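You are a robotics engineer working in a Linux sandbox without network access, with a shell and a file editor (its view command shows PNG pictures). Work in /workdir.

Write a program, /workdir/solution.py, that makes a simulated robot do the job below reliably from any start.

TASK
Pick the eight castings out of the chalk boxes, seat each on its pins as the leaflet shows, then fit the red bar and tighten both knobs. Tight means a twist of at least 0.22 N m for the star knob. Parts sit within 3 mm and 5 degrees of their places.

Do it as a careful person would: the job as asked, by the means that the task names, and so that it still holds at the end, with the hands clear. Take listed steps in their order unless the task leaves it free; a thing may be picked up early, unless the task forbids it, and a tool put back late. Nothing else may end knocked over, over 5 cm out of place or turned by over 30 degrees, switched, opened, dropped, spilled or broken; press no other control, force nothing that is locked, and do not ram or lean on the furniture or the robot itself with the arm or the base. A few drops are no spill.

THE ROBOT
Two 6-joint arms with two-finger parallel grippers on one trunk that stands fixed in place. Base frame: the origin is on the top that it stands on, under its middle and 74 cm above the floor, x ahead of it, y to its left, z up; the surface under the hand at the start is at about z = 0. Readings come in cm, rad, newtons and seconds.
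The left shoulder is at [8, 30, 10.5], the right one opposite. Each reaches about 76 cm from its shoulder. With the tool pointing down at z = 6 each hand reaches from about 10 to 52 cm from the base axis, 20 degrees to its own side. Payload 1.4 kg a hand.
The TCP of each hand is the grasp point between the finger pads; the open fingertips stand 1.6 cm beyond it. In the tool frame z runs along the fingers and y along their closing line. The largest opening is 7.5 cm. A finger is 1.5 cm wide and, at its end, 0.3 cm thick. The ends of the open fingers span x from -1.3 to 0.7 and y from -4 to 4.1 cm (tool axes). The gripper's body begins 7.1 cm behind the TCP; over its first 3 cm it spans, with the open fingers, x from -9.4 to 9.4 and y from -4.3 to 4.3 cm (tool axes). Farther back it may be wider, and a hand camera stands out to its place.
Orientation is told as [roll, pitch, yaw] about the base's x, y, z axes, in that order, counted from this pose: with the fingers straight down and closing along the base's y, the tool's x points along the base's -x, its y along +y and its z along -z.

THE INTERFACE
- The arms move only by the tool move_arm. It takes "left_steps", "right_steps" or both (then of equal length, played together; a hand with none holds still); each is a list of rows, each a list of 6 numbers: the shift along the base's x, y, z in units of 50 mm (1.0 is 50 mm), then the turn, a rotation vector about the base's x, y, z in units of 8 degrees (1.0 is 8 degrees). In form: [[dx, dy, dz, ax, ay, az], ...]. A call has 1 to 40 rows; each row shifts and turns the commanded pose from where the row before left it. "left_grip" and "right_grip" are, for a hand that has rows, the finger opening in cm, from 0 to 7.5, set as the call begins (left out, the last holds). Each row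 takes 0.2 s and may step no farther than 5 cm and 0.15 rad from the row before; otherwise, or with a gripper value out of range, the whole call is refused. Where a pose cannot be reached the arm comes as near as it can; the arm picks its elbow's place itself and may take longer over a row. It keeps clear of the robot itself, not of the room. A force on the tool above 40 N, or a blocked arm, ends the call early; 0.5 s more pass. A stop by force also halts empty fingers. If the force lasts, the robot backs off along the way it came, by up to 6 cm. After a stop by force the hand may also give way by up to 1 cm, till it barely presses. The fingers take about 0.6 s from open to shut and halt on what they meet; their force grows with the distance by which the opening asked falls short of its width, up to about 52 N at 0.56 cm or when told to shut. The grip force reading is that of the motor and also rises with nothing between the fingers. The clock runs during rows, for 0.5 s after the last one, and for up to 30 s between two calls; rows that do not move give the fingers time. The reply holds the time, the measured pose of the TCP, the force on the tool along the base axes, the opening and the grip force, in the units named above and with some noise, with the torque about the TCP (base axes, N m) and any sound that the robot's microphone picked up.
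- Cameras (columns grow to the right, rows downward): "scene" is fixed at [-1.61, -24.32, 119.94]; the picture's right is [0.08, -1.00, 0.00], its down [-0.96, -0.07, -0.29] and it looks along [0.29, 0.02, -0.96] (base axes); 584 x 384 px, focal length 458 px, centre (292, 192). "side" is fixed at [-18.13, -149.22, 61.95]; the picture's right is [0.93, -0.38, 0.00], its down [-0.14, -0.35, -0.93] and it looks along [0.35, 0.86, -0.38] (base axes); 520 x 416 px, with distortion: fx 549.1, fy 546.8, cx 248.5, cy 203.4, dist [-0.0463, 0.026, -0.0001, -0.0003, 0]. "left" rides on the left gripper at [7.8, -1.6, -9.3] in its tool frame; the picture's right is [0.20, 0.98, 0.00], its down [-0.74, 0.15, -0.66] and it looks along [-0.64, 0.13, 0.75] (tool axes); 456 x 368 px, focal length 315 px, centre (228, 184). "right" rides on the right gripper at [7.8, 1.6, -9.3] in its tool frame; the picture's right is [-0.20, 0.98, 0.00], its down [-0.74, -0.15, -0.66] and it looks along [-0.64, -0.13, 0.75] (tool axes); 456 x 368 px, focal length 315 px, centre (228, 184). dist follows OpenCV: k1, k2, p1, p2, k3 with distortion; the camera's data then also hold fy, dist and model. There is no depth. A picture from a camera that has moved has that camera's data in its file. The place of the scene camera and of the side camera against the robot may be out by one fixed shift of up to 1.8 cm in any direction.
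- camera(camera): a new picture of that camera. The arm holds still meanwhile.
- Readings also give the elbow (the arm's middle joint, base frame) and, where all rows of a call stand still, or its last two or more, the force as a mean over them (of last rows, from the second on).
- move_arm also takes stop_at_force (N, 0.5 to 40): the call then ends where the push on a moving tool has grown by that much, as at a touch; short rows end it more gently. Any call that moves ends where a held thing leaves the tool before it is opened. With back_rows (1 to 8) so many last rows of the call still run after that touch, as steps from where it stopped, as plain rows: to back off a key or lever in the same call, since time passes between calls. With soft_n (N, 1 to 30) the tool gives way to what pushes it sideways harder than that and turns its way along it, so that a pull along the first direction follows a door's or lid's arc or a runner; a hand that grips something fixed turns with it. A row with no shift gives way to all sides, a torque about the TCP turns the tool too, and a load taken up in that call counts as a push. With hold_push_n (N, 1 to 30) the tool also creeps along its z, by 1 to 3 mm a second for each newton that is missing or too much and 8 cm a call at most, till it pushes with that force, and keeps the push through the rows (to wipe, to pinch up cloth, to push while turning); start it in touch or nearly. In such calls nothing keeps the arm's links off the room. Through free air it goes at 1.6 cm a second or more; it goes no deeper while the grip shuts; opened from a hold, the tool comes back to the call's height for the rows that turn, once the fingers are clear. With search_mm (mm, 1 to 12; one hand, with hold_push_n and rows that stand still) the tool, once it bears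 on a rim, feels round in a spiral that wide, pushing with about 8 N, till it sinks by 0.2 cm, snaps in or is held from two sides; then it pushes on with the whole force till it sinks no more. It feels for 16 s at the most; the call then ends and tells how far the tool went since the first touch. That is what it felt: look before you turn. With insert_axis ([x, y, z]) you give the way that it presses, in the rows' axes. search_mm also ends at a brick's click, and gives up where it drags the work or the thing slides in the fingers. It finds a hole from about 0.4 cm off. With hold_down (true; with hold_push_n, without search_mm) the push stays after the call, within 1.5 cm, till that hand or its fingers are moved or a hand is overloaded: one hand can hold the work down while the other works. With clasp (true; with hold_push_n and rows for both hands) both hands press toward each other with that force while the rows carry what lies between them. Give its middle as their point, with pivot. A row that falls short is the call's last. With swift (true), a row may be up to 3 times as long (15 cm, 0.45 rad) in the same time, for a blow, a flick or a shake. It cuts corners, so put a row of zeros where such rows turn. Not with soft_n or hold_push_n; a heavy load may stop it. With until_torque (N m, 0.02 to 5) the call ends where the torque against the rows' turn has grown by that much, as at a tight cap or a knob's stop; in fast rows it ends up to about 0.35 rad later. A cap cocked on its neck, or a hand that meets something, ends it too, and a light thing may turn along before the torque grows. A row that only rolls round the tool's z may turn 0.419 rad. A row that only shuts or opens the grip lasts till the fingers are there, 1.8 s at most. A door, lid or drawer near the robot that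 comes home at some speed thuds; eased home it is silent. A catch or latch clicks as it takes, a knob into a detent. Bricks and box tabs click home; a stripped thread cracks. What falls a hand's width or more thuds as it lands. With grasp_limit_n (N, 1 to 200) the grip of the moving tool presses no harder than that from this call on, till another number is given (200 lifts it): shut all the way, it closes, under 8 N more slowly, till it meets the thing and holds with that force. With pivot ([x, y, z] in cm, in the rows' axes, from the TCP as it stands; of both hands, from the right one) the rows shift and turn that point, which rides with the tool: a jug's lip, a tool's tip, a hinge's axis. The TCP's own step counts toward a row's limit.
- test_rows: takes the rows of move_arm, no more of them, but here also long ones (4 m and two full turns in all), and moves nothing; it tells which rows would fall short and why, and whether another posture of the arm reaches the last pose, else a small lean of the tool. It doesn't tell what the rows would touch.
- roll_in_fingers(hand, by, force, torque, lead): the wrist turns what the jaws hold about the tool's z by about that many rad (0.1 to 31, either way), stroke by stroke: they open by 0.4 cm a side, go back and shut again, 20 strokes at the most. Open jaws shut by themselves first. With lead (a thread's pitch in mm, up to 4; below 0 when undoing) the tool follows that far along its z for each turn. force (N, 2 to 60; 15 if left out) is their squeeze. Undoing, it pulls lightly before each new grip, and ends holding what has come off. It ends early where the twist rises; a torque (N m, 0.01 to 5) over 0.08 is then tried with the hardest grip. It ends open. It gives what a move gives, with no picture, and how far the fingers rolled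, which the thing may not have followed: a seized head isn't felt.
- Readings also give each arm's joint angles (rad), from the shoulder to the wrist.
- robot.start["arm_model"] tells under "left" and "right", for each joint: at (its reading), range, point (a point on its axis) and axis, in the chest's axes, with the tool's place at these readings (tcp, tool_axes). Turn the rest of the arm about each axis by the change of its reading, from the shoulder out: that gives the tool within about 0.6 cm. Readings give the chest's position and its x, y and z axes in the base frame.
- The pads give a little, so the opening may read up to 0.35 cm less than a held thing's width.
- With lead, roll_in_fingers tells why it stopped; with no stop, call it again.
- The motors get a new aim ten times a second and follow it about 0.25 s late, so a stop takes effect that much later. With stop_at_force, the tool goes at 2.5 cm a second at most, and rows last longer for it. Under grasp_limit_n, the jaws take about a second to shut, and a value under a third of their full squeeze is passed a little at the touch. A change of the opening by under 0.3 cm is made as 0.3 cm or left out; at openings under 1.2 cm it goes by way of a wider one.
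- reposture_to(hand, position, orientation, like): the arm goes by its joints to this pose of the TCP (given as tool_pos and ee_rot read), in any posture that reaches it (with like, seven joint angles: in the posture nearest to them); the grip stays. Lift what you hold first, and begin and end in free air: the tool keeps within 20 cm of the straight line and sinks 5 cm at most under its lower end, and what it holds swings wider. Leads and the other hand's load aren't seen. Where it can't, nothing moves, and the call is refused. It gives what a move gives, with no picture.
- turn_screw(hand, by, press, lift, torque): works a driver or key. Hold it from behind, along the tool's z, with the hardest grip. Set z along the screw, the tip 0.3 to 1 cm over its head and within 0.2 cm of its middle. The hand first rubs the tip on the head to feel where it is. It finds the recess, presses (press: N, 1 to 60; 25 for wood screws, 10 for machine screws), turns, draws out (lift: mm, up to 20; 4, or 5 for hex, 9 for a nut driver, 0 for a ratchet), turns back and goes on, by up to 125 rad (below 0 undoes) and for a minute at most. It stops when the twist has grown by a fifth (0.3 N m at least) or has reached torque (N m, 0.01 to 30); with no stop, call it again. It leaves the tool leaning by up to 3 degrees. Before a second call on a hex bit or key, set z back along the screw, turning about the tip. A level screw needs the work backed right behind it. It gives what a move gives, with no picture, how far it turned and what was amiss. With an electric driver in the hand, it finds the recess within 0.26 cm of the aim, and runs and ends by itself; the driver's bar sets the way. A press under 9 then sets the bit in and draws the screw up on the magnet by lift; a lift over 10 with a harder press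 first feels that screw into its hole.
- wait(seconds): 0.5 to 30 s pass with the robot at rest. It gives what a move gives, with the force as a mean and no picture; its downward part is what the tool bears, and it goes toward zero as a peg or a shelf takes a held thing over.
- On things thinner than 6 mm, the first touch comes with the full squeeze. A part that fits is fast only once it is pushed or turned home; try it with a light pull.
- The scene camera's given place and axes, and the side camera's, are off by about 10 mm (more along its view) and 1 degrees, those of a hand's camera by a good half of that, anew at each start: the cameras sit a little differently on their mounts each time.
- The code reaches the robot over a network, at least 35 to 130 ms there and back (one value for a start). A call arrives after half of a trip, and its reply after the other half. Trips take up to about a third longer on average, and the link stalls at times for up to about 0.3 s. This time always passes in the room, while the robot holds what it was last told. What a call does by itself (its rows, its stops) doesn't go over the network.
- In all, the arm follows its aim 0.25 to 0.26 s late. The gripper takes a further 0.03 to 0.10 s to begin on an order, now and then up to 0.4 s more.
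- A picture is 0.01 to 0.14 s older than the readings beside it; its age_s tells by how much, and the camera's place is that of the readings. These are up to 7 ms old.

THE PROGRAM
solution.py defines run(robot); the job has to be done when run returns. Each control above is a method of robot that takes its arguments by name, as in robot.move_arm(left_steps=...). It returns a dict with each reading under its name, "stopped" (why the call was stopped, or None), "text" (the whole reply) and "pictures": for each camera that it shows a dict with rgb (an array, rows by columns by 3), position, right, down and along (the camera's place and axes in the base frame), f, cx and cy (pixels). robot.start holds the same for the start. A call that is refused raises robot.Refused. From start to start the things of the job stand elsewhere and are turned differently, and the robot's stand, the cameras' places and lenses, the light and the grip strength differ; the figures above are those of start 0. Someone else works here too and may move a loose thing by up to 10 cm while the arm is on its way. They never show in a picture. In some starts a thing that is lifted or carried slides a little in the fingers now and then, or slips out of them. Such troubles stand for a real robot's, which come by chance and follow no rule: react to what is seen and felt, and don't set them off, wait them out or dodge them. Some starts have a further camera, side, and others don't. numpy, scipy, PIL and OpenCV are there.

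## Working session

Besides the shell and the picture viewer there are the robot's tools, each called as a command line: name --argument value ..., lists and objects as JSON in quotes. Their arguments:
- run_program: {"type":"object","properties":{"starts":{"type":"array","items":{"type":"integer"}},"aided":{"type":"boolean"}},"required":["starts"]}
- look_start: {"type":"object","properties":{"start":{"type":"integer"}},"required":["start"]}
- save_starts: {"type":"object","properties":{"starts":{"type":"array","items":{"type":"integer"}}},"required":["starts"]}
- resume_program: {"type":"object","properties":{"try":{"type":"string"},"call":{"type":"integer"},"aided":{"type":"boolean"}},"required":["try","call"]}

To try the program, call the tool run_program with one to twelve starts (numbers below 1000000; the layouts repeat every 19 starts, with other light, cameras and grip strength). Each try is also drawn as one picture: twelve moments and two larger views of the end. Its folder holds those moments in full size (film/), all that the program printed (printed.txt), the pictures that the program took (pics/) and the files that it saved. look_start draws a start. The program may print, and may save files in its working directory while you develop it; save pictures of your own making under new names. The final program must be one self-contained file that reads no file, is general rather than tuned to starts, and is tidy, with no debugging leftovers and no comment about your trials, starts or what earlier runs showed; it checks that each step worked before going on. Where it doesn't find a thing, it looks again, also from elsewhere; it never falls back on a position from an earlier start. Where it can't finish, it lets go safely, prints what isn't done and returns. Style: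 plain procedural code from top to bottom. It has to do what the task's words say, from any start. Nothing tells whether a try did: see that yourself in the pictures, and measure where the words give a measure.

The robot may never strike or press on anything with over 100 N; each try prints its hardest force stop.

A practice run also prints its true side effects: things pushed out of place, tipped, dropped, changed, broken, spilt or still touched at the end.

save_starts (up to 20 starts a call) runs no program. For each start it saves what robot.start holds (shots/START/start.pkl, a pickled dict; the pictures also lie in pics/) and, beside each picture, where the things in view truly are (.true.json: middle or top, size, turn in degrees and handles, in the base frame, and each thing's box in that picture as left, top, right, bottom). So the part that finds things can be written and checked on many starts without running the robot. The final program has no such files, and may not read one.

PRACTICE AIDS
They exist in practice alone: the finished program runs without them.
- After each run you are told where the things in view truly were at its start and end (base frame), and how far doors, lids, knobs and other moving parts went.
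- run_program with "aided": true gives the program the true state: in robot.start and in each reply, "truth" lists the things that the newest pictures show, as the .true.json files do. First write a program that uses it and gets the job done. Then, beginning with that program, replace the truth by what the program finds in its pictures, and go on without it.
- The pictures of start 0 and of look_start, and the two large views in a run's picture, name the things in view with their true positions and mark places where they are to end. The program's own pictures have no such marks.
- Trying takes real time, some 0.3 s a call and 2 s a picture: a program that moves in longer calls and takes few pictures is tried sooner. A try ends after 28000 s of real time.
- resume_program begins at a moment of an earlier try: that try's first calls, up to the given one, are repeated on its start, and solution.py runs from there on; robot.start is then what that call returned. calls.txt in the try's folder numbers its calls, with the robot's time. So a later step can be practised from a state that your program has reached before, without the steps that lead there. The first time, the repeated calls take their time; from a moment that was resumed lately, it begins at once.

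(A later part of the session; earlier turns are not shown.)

View /tmp/p327.png

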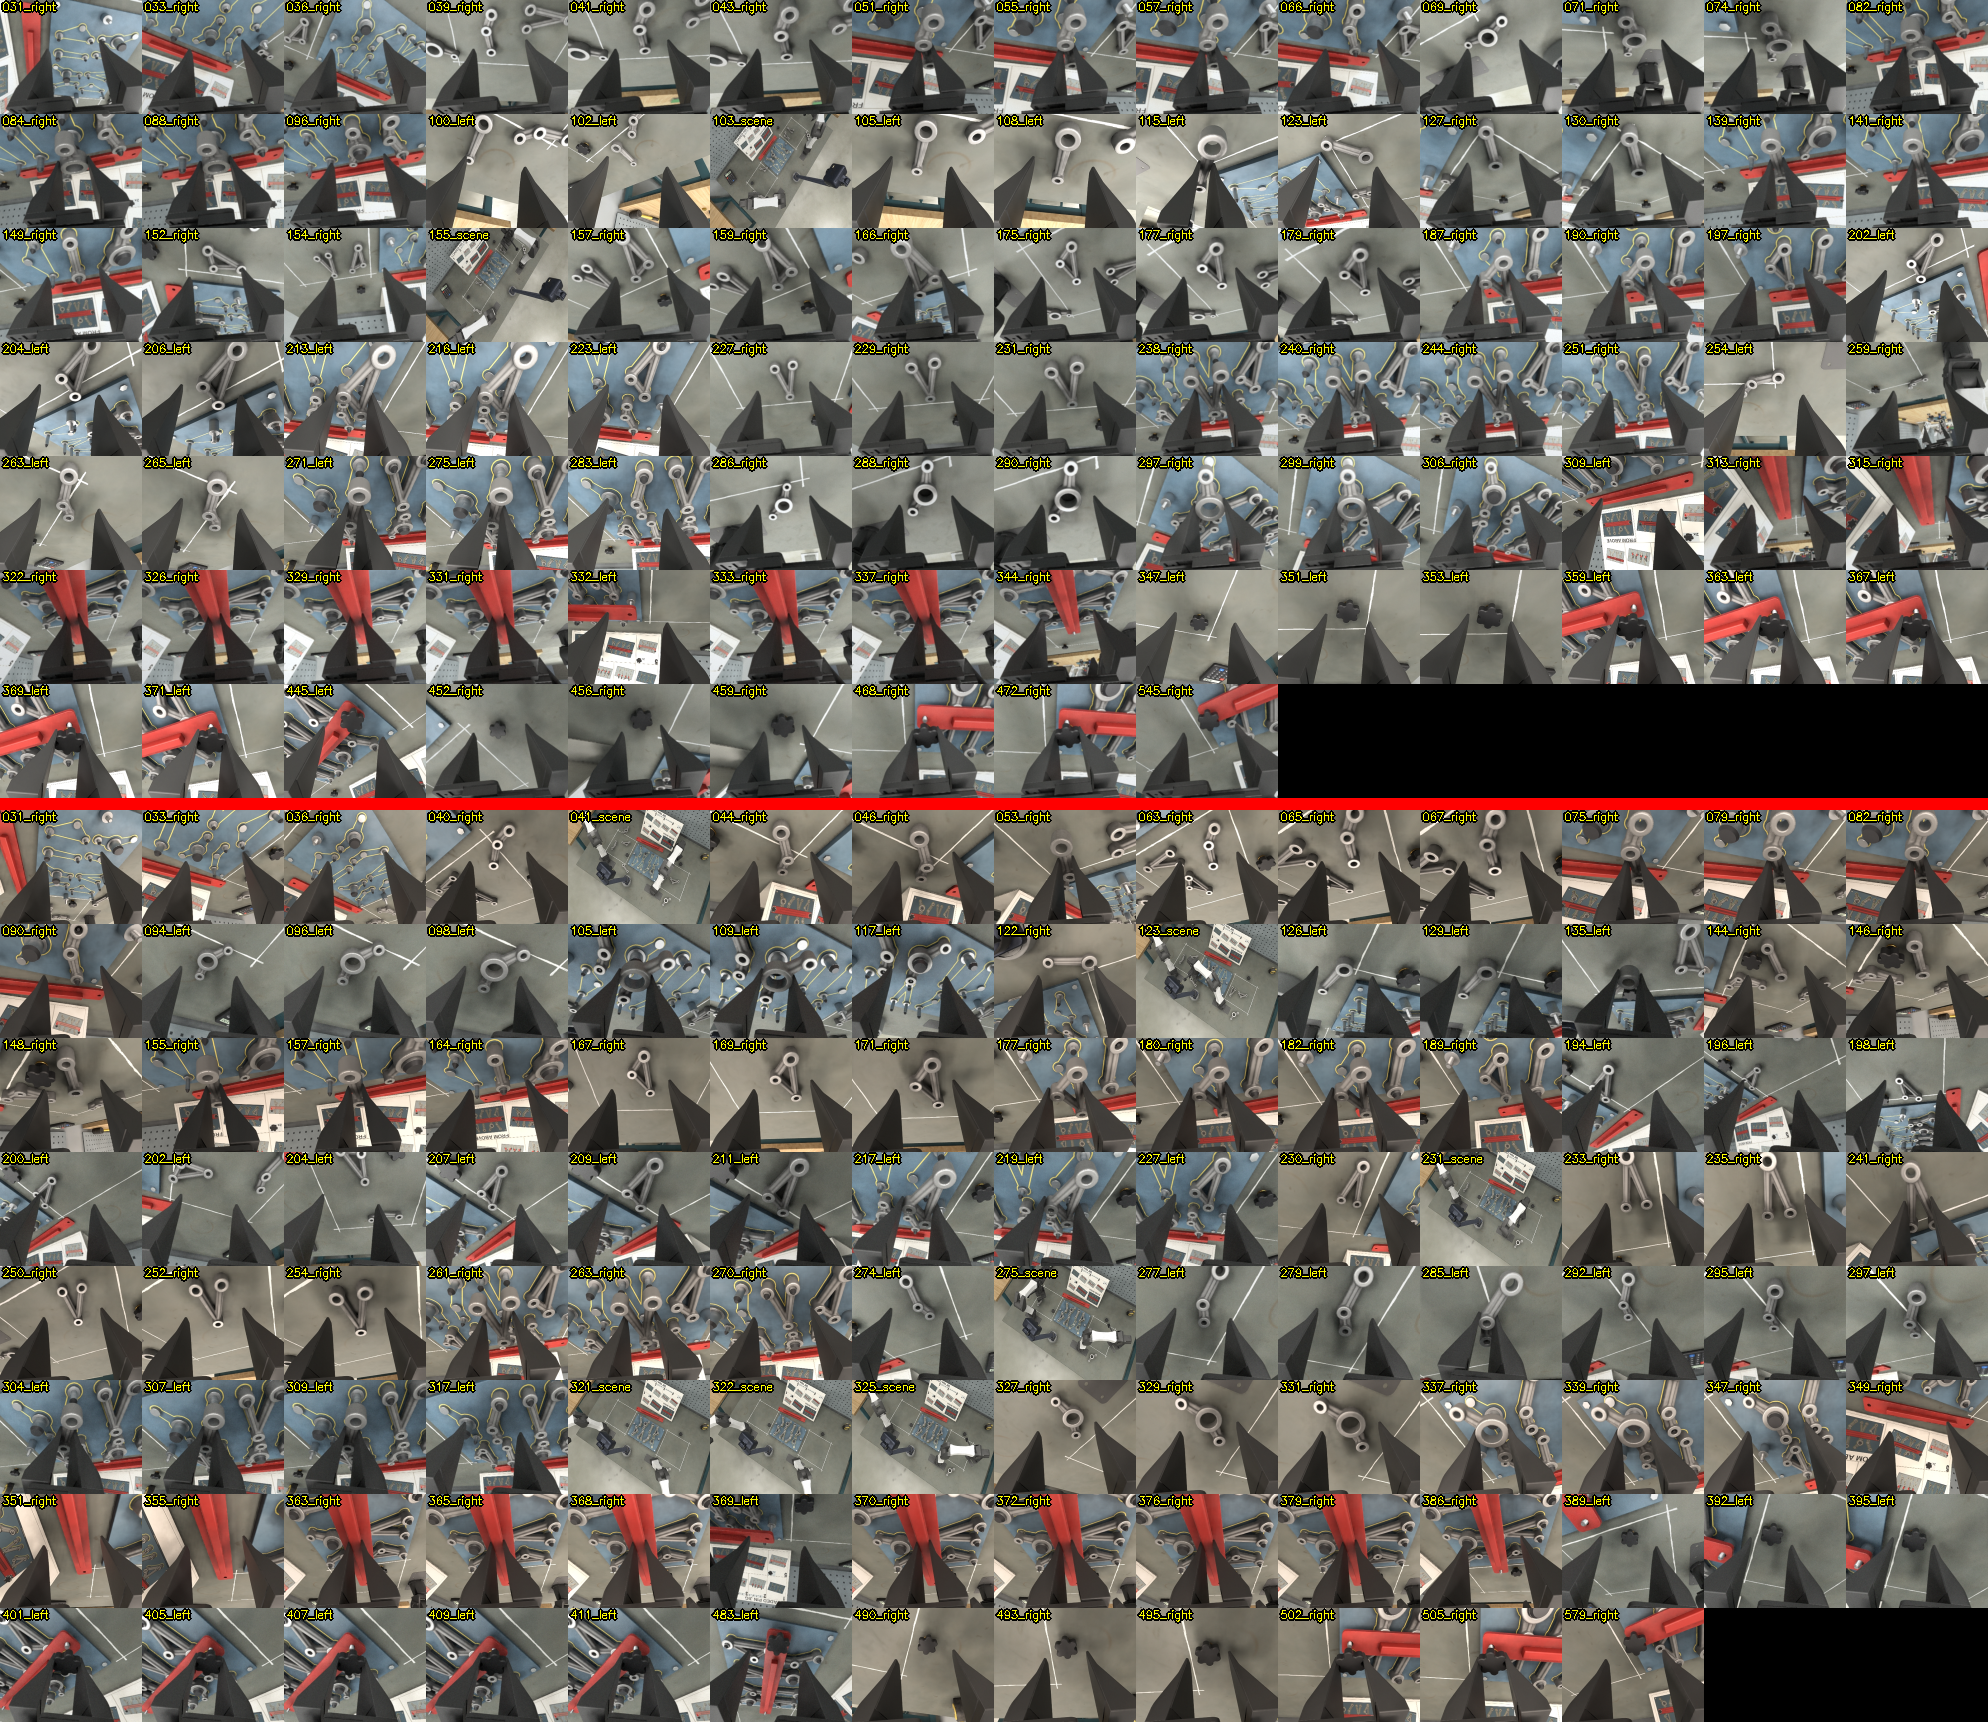

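View /tmp/p330.png

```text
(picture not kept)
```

View /tmp/p332.png

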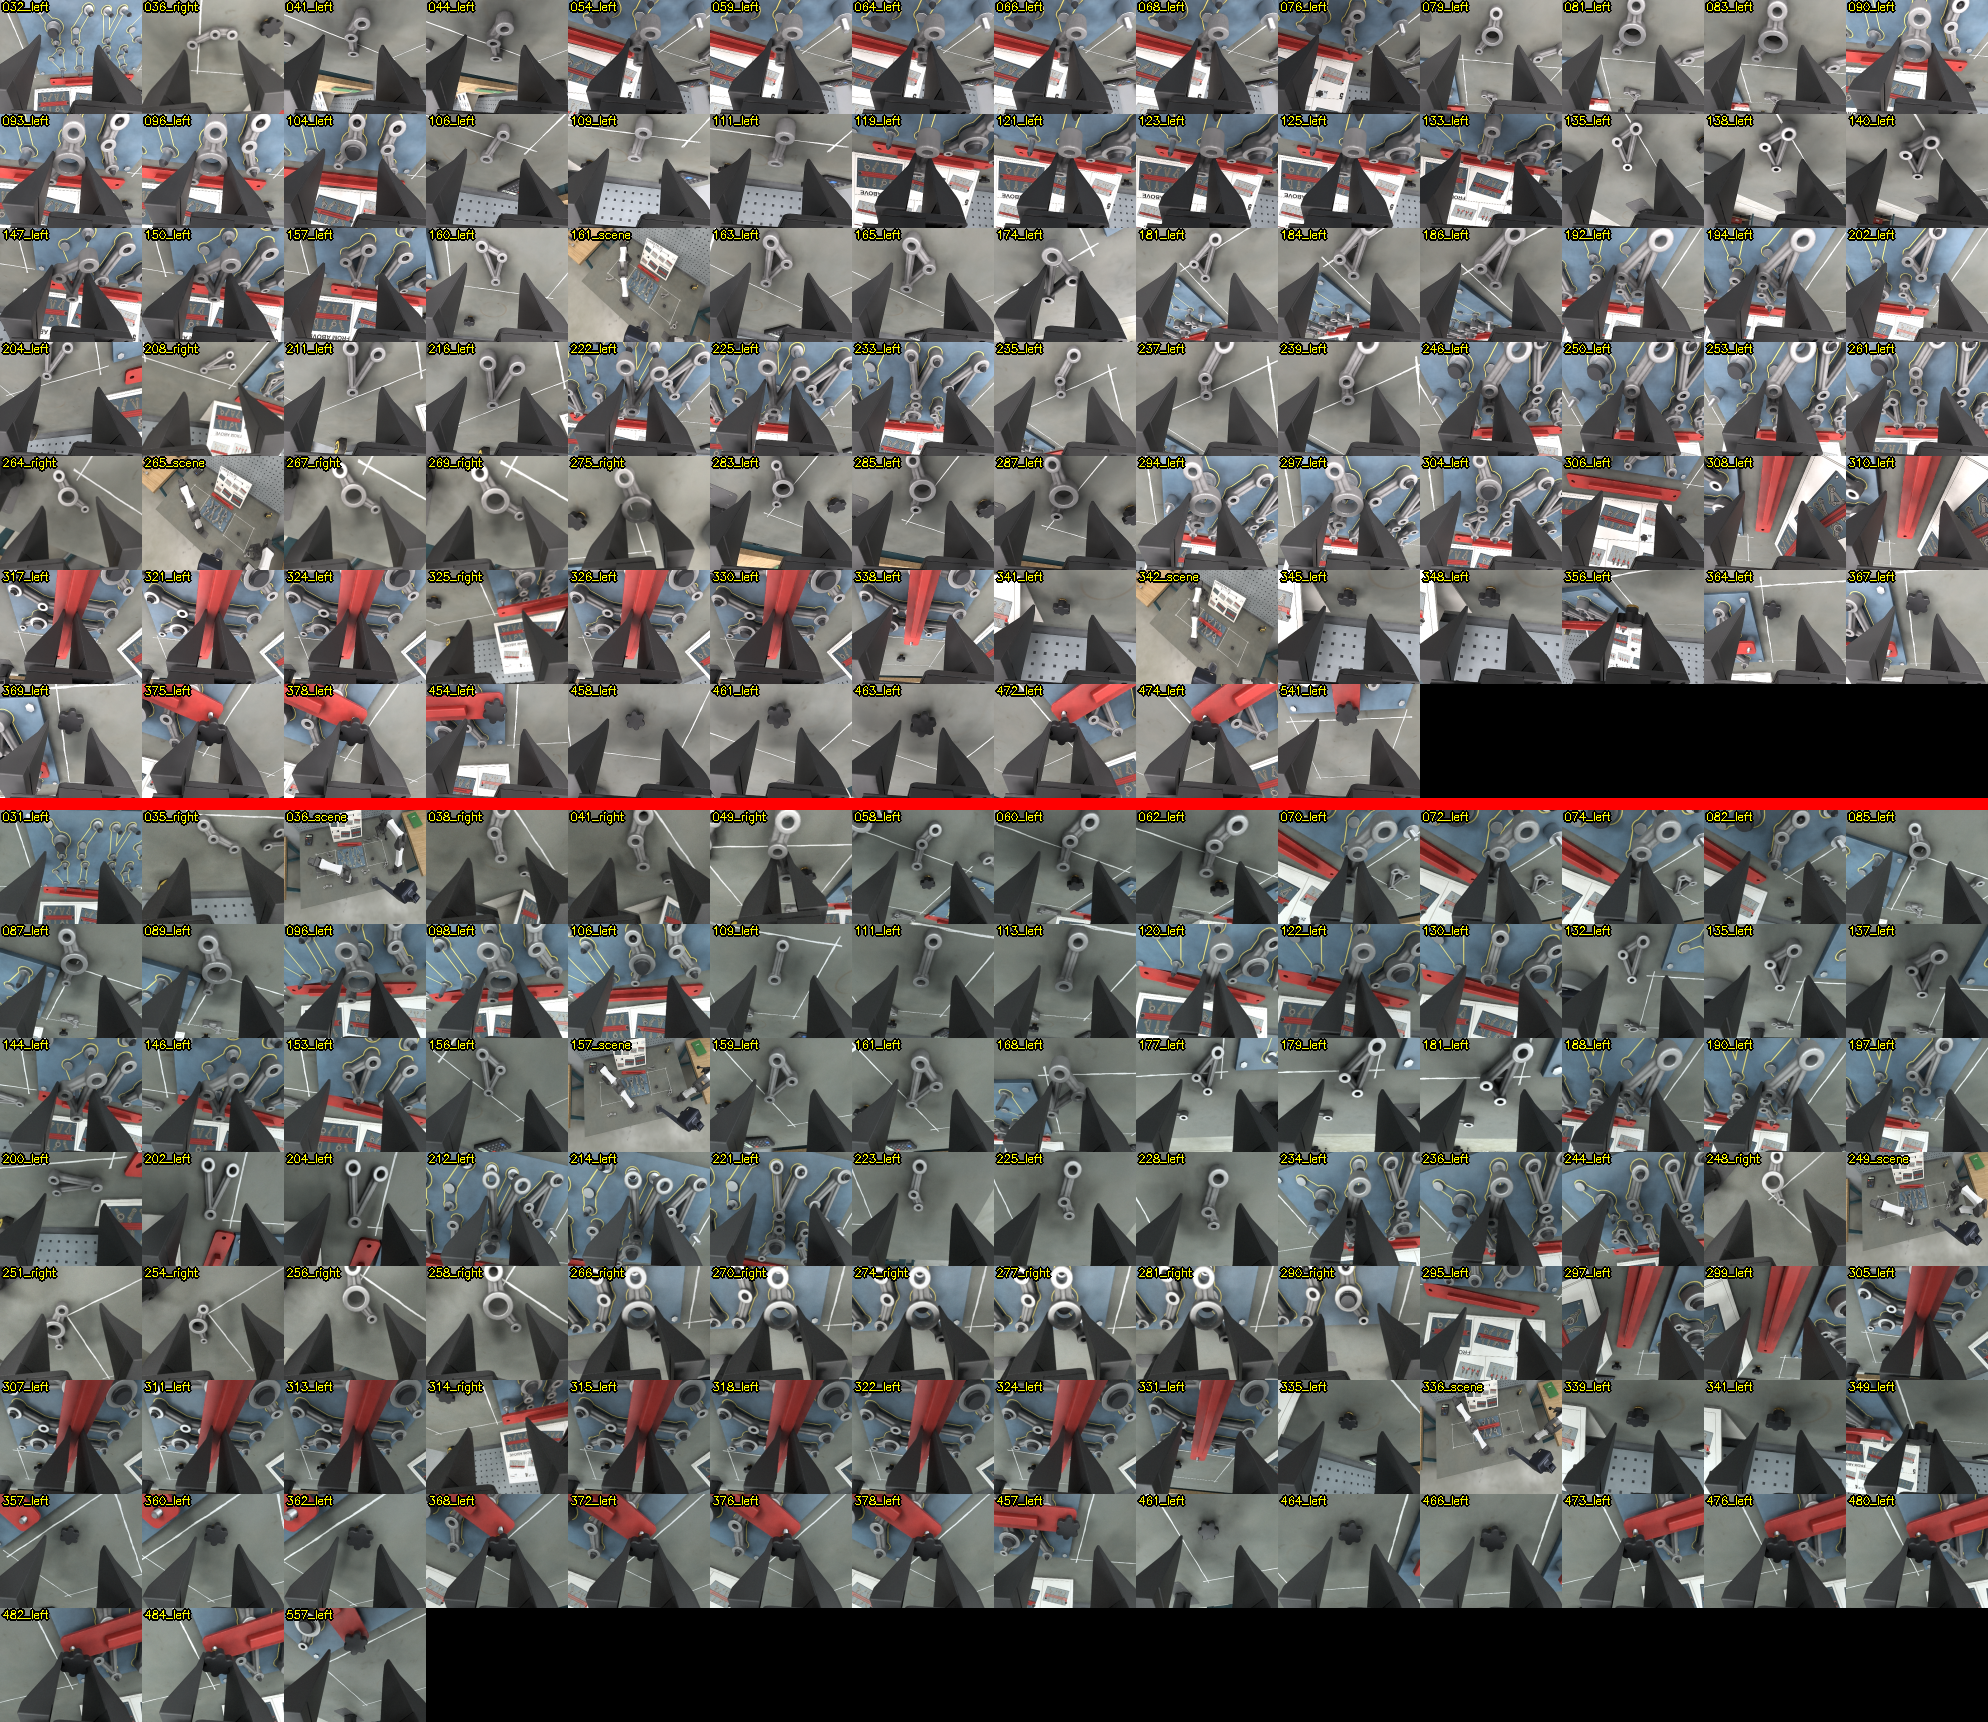

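View /tmp/p336.png

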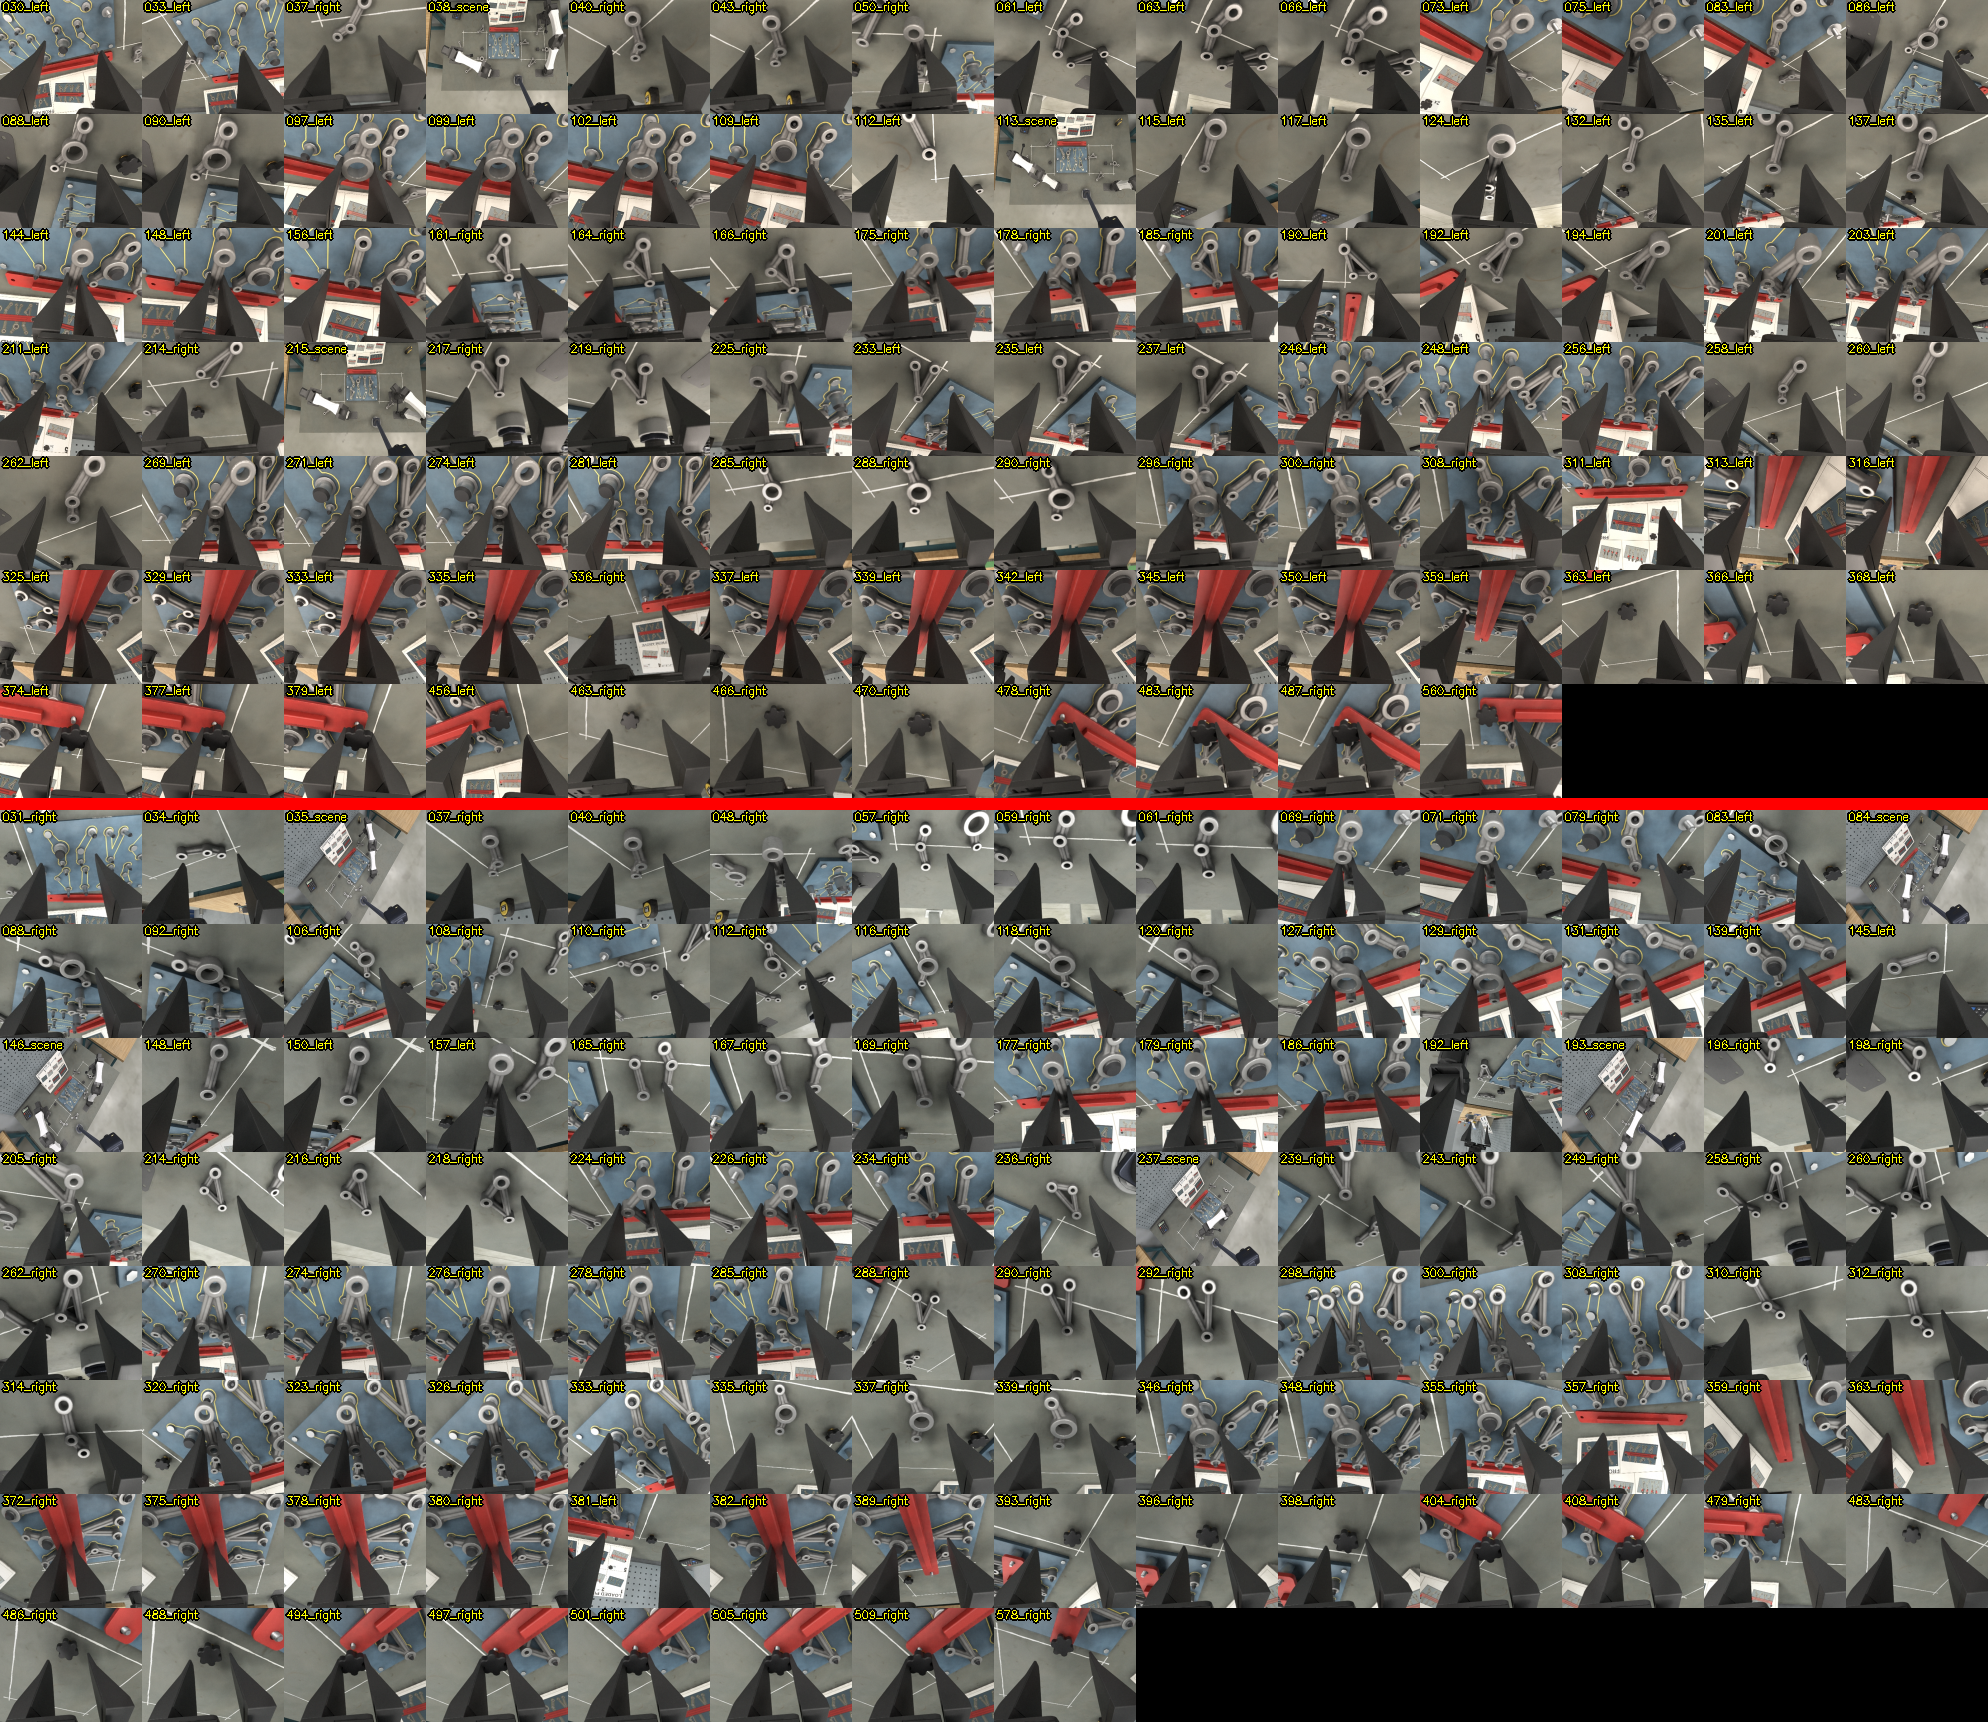

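```bash
cd /workdir && grep -n "TIGHT" solution.py | head -3; cmp solution.py runs/038_start337/solution.py && echo identical
```

```text
111:# A knob drops by LEAD_IN onto its stud before the thread takes. It is turned on to TIGHT (N m).
112:LEAD_IN, PITCH, TIGHT, KNOB_OPENING = 0.33, 0.125, 0.6, 5.8
2153:        if arm["twist"] <= TIGHT:
identical
```

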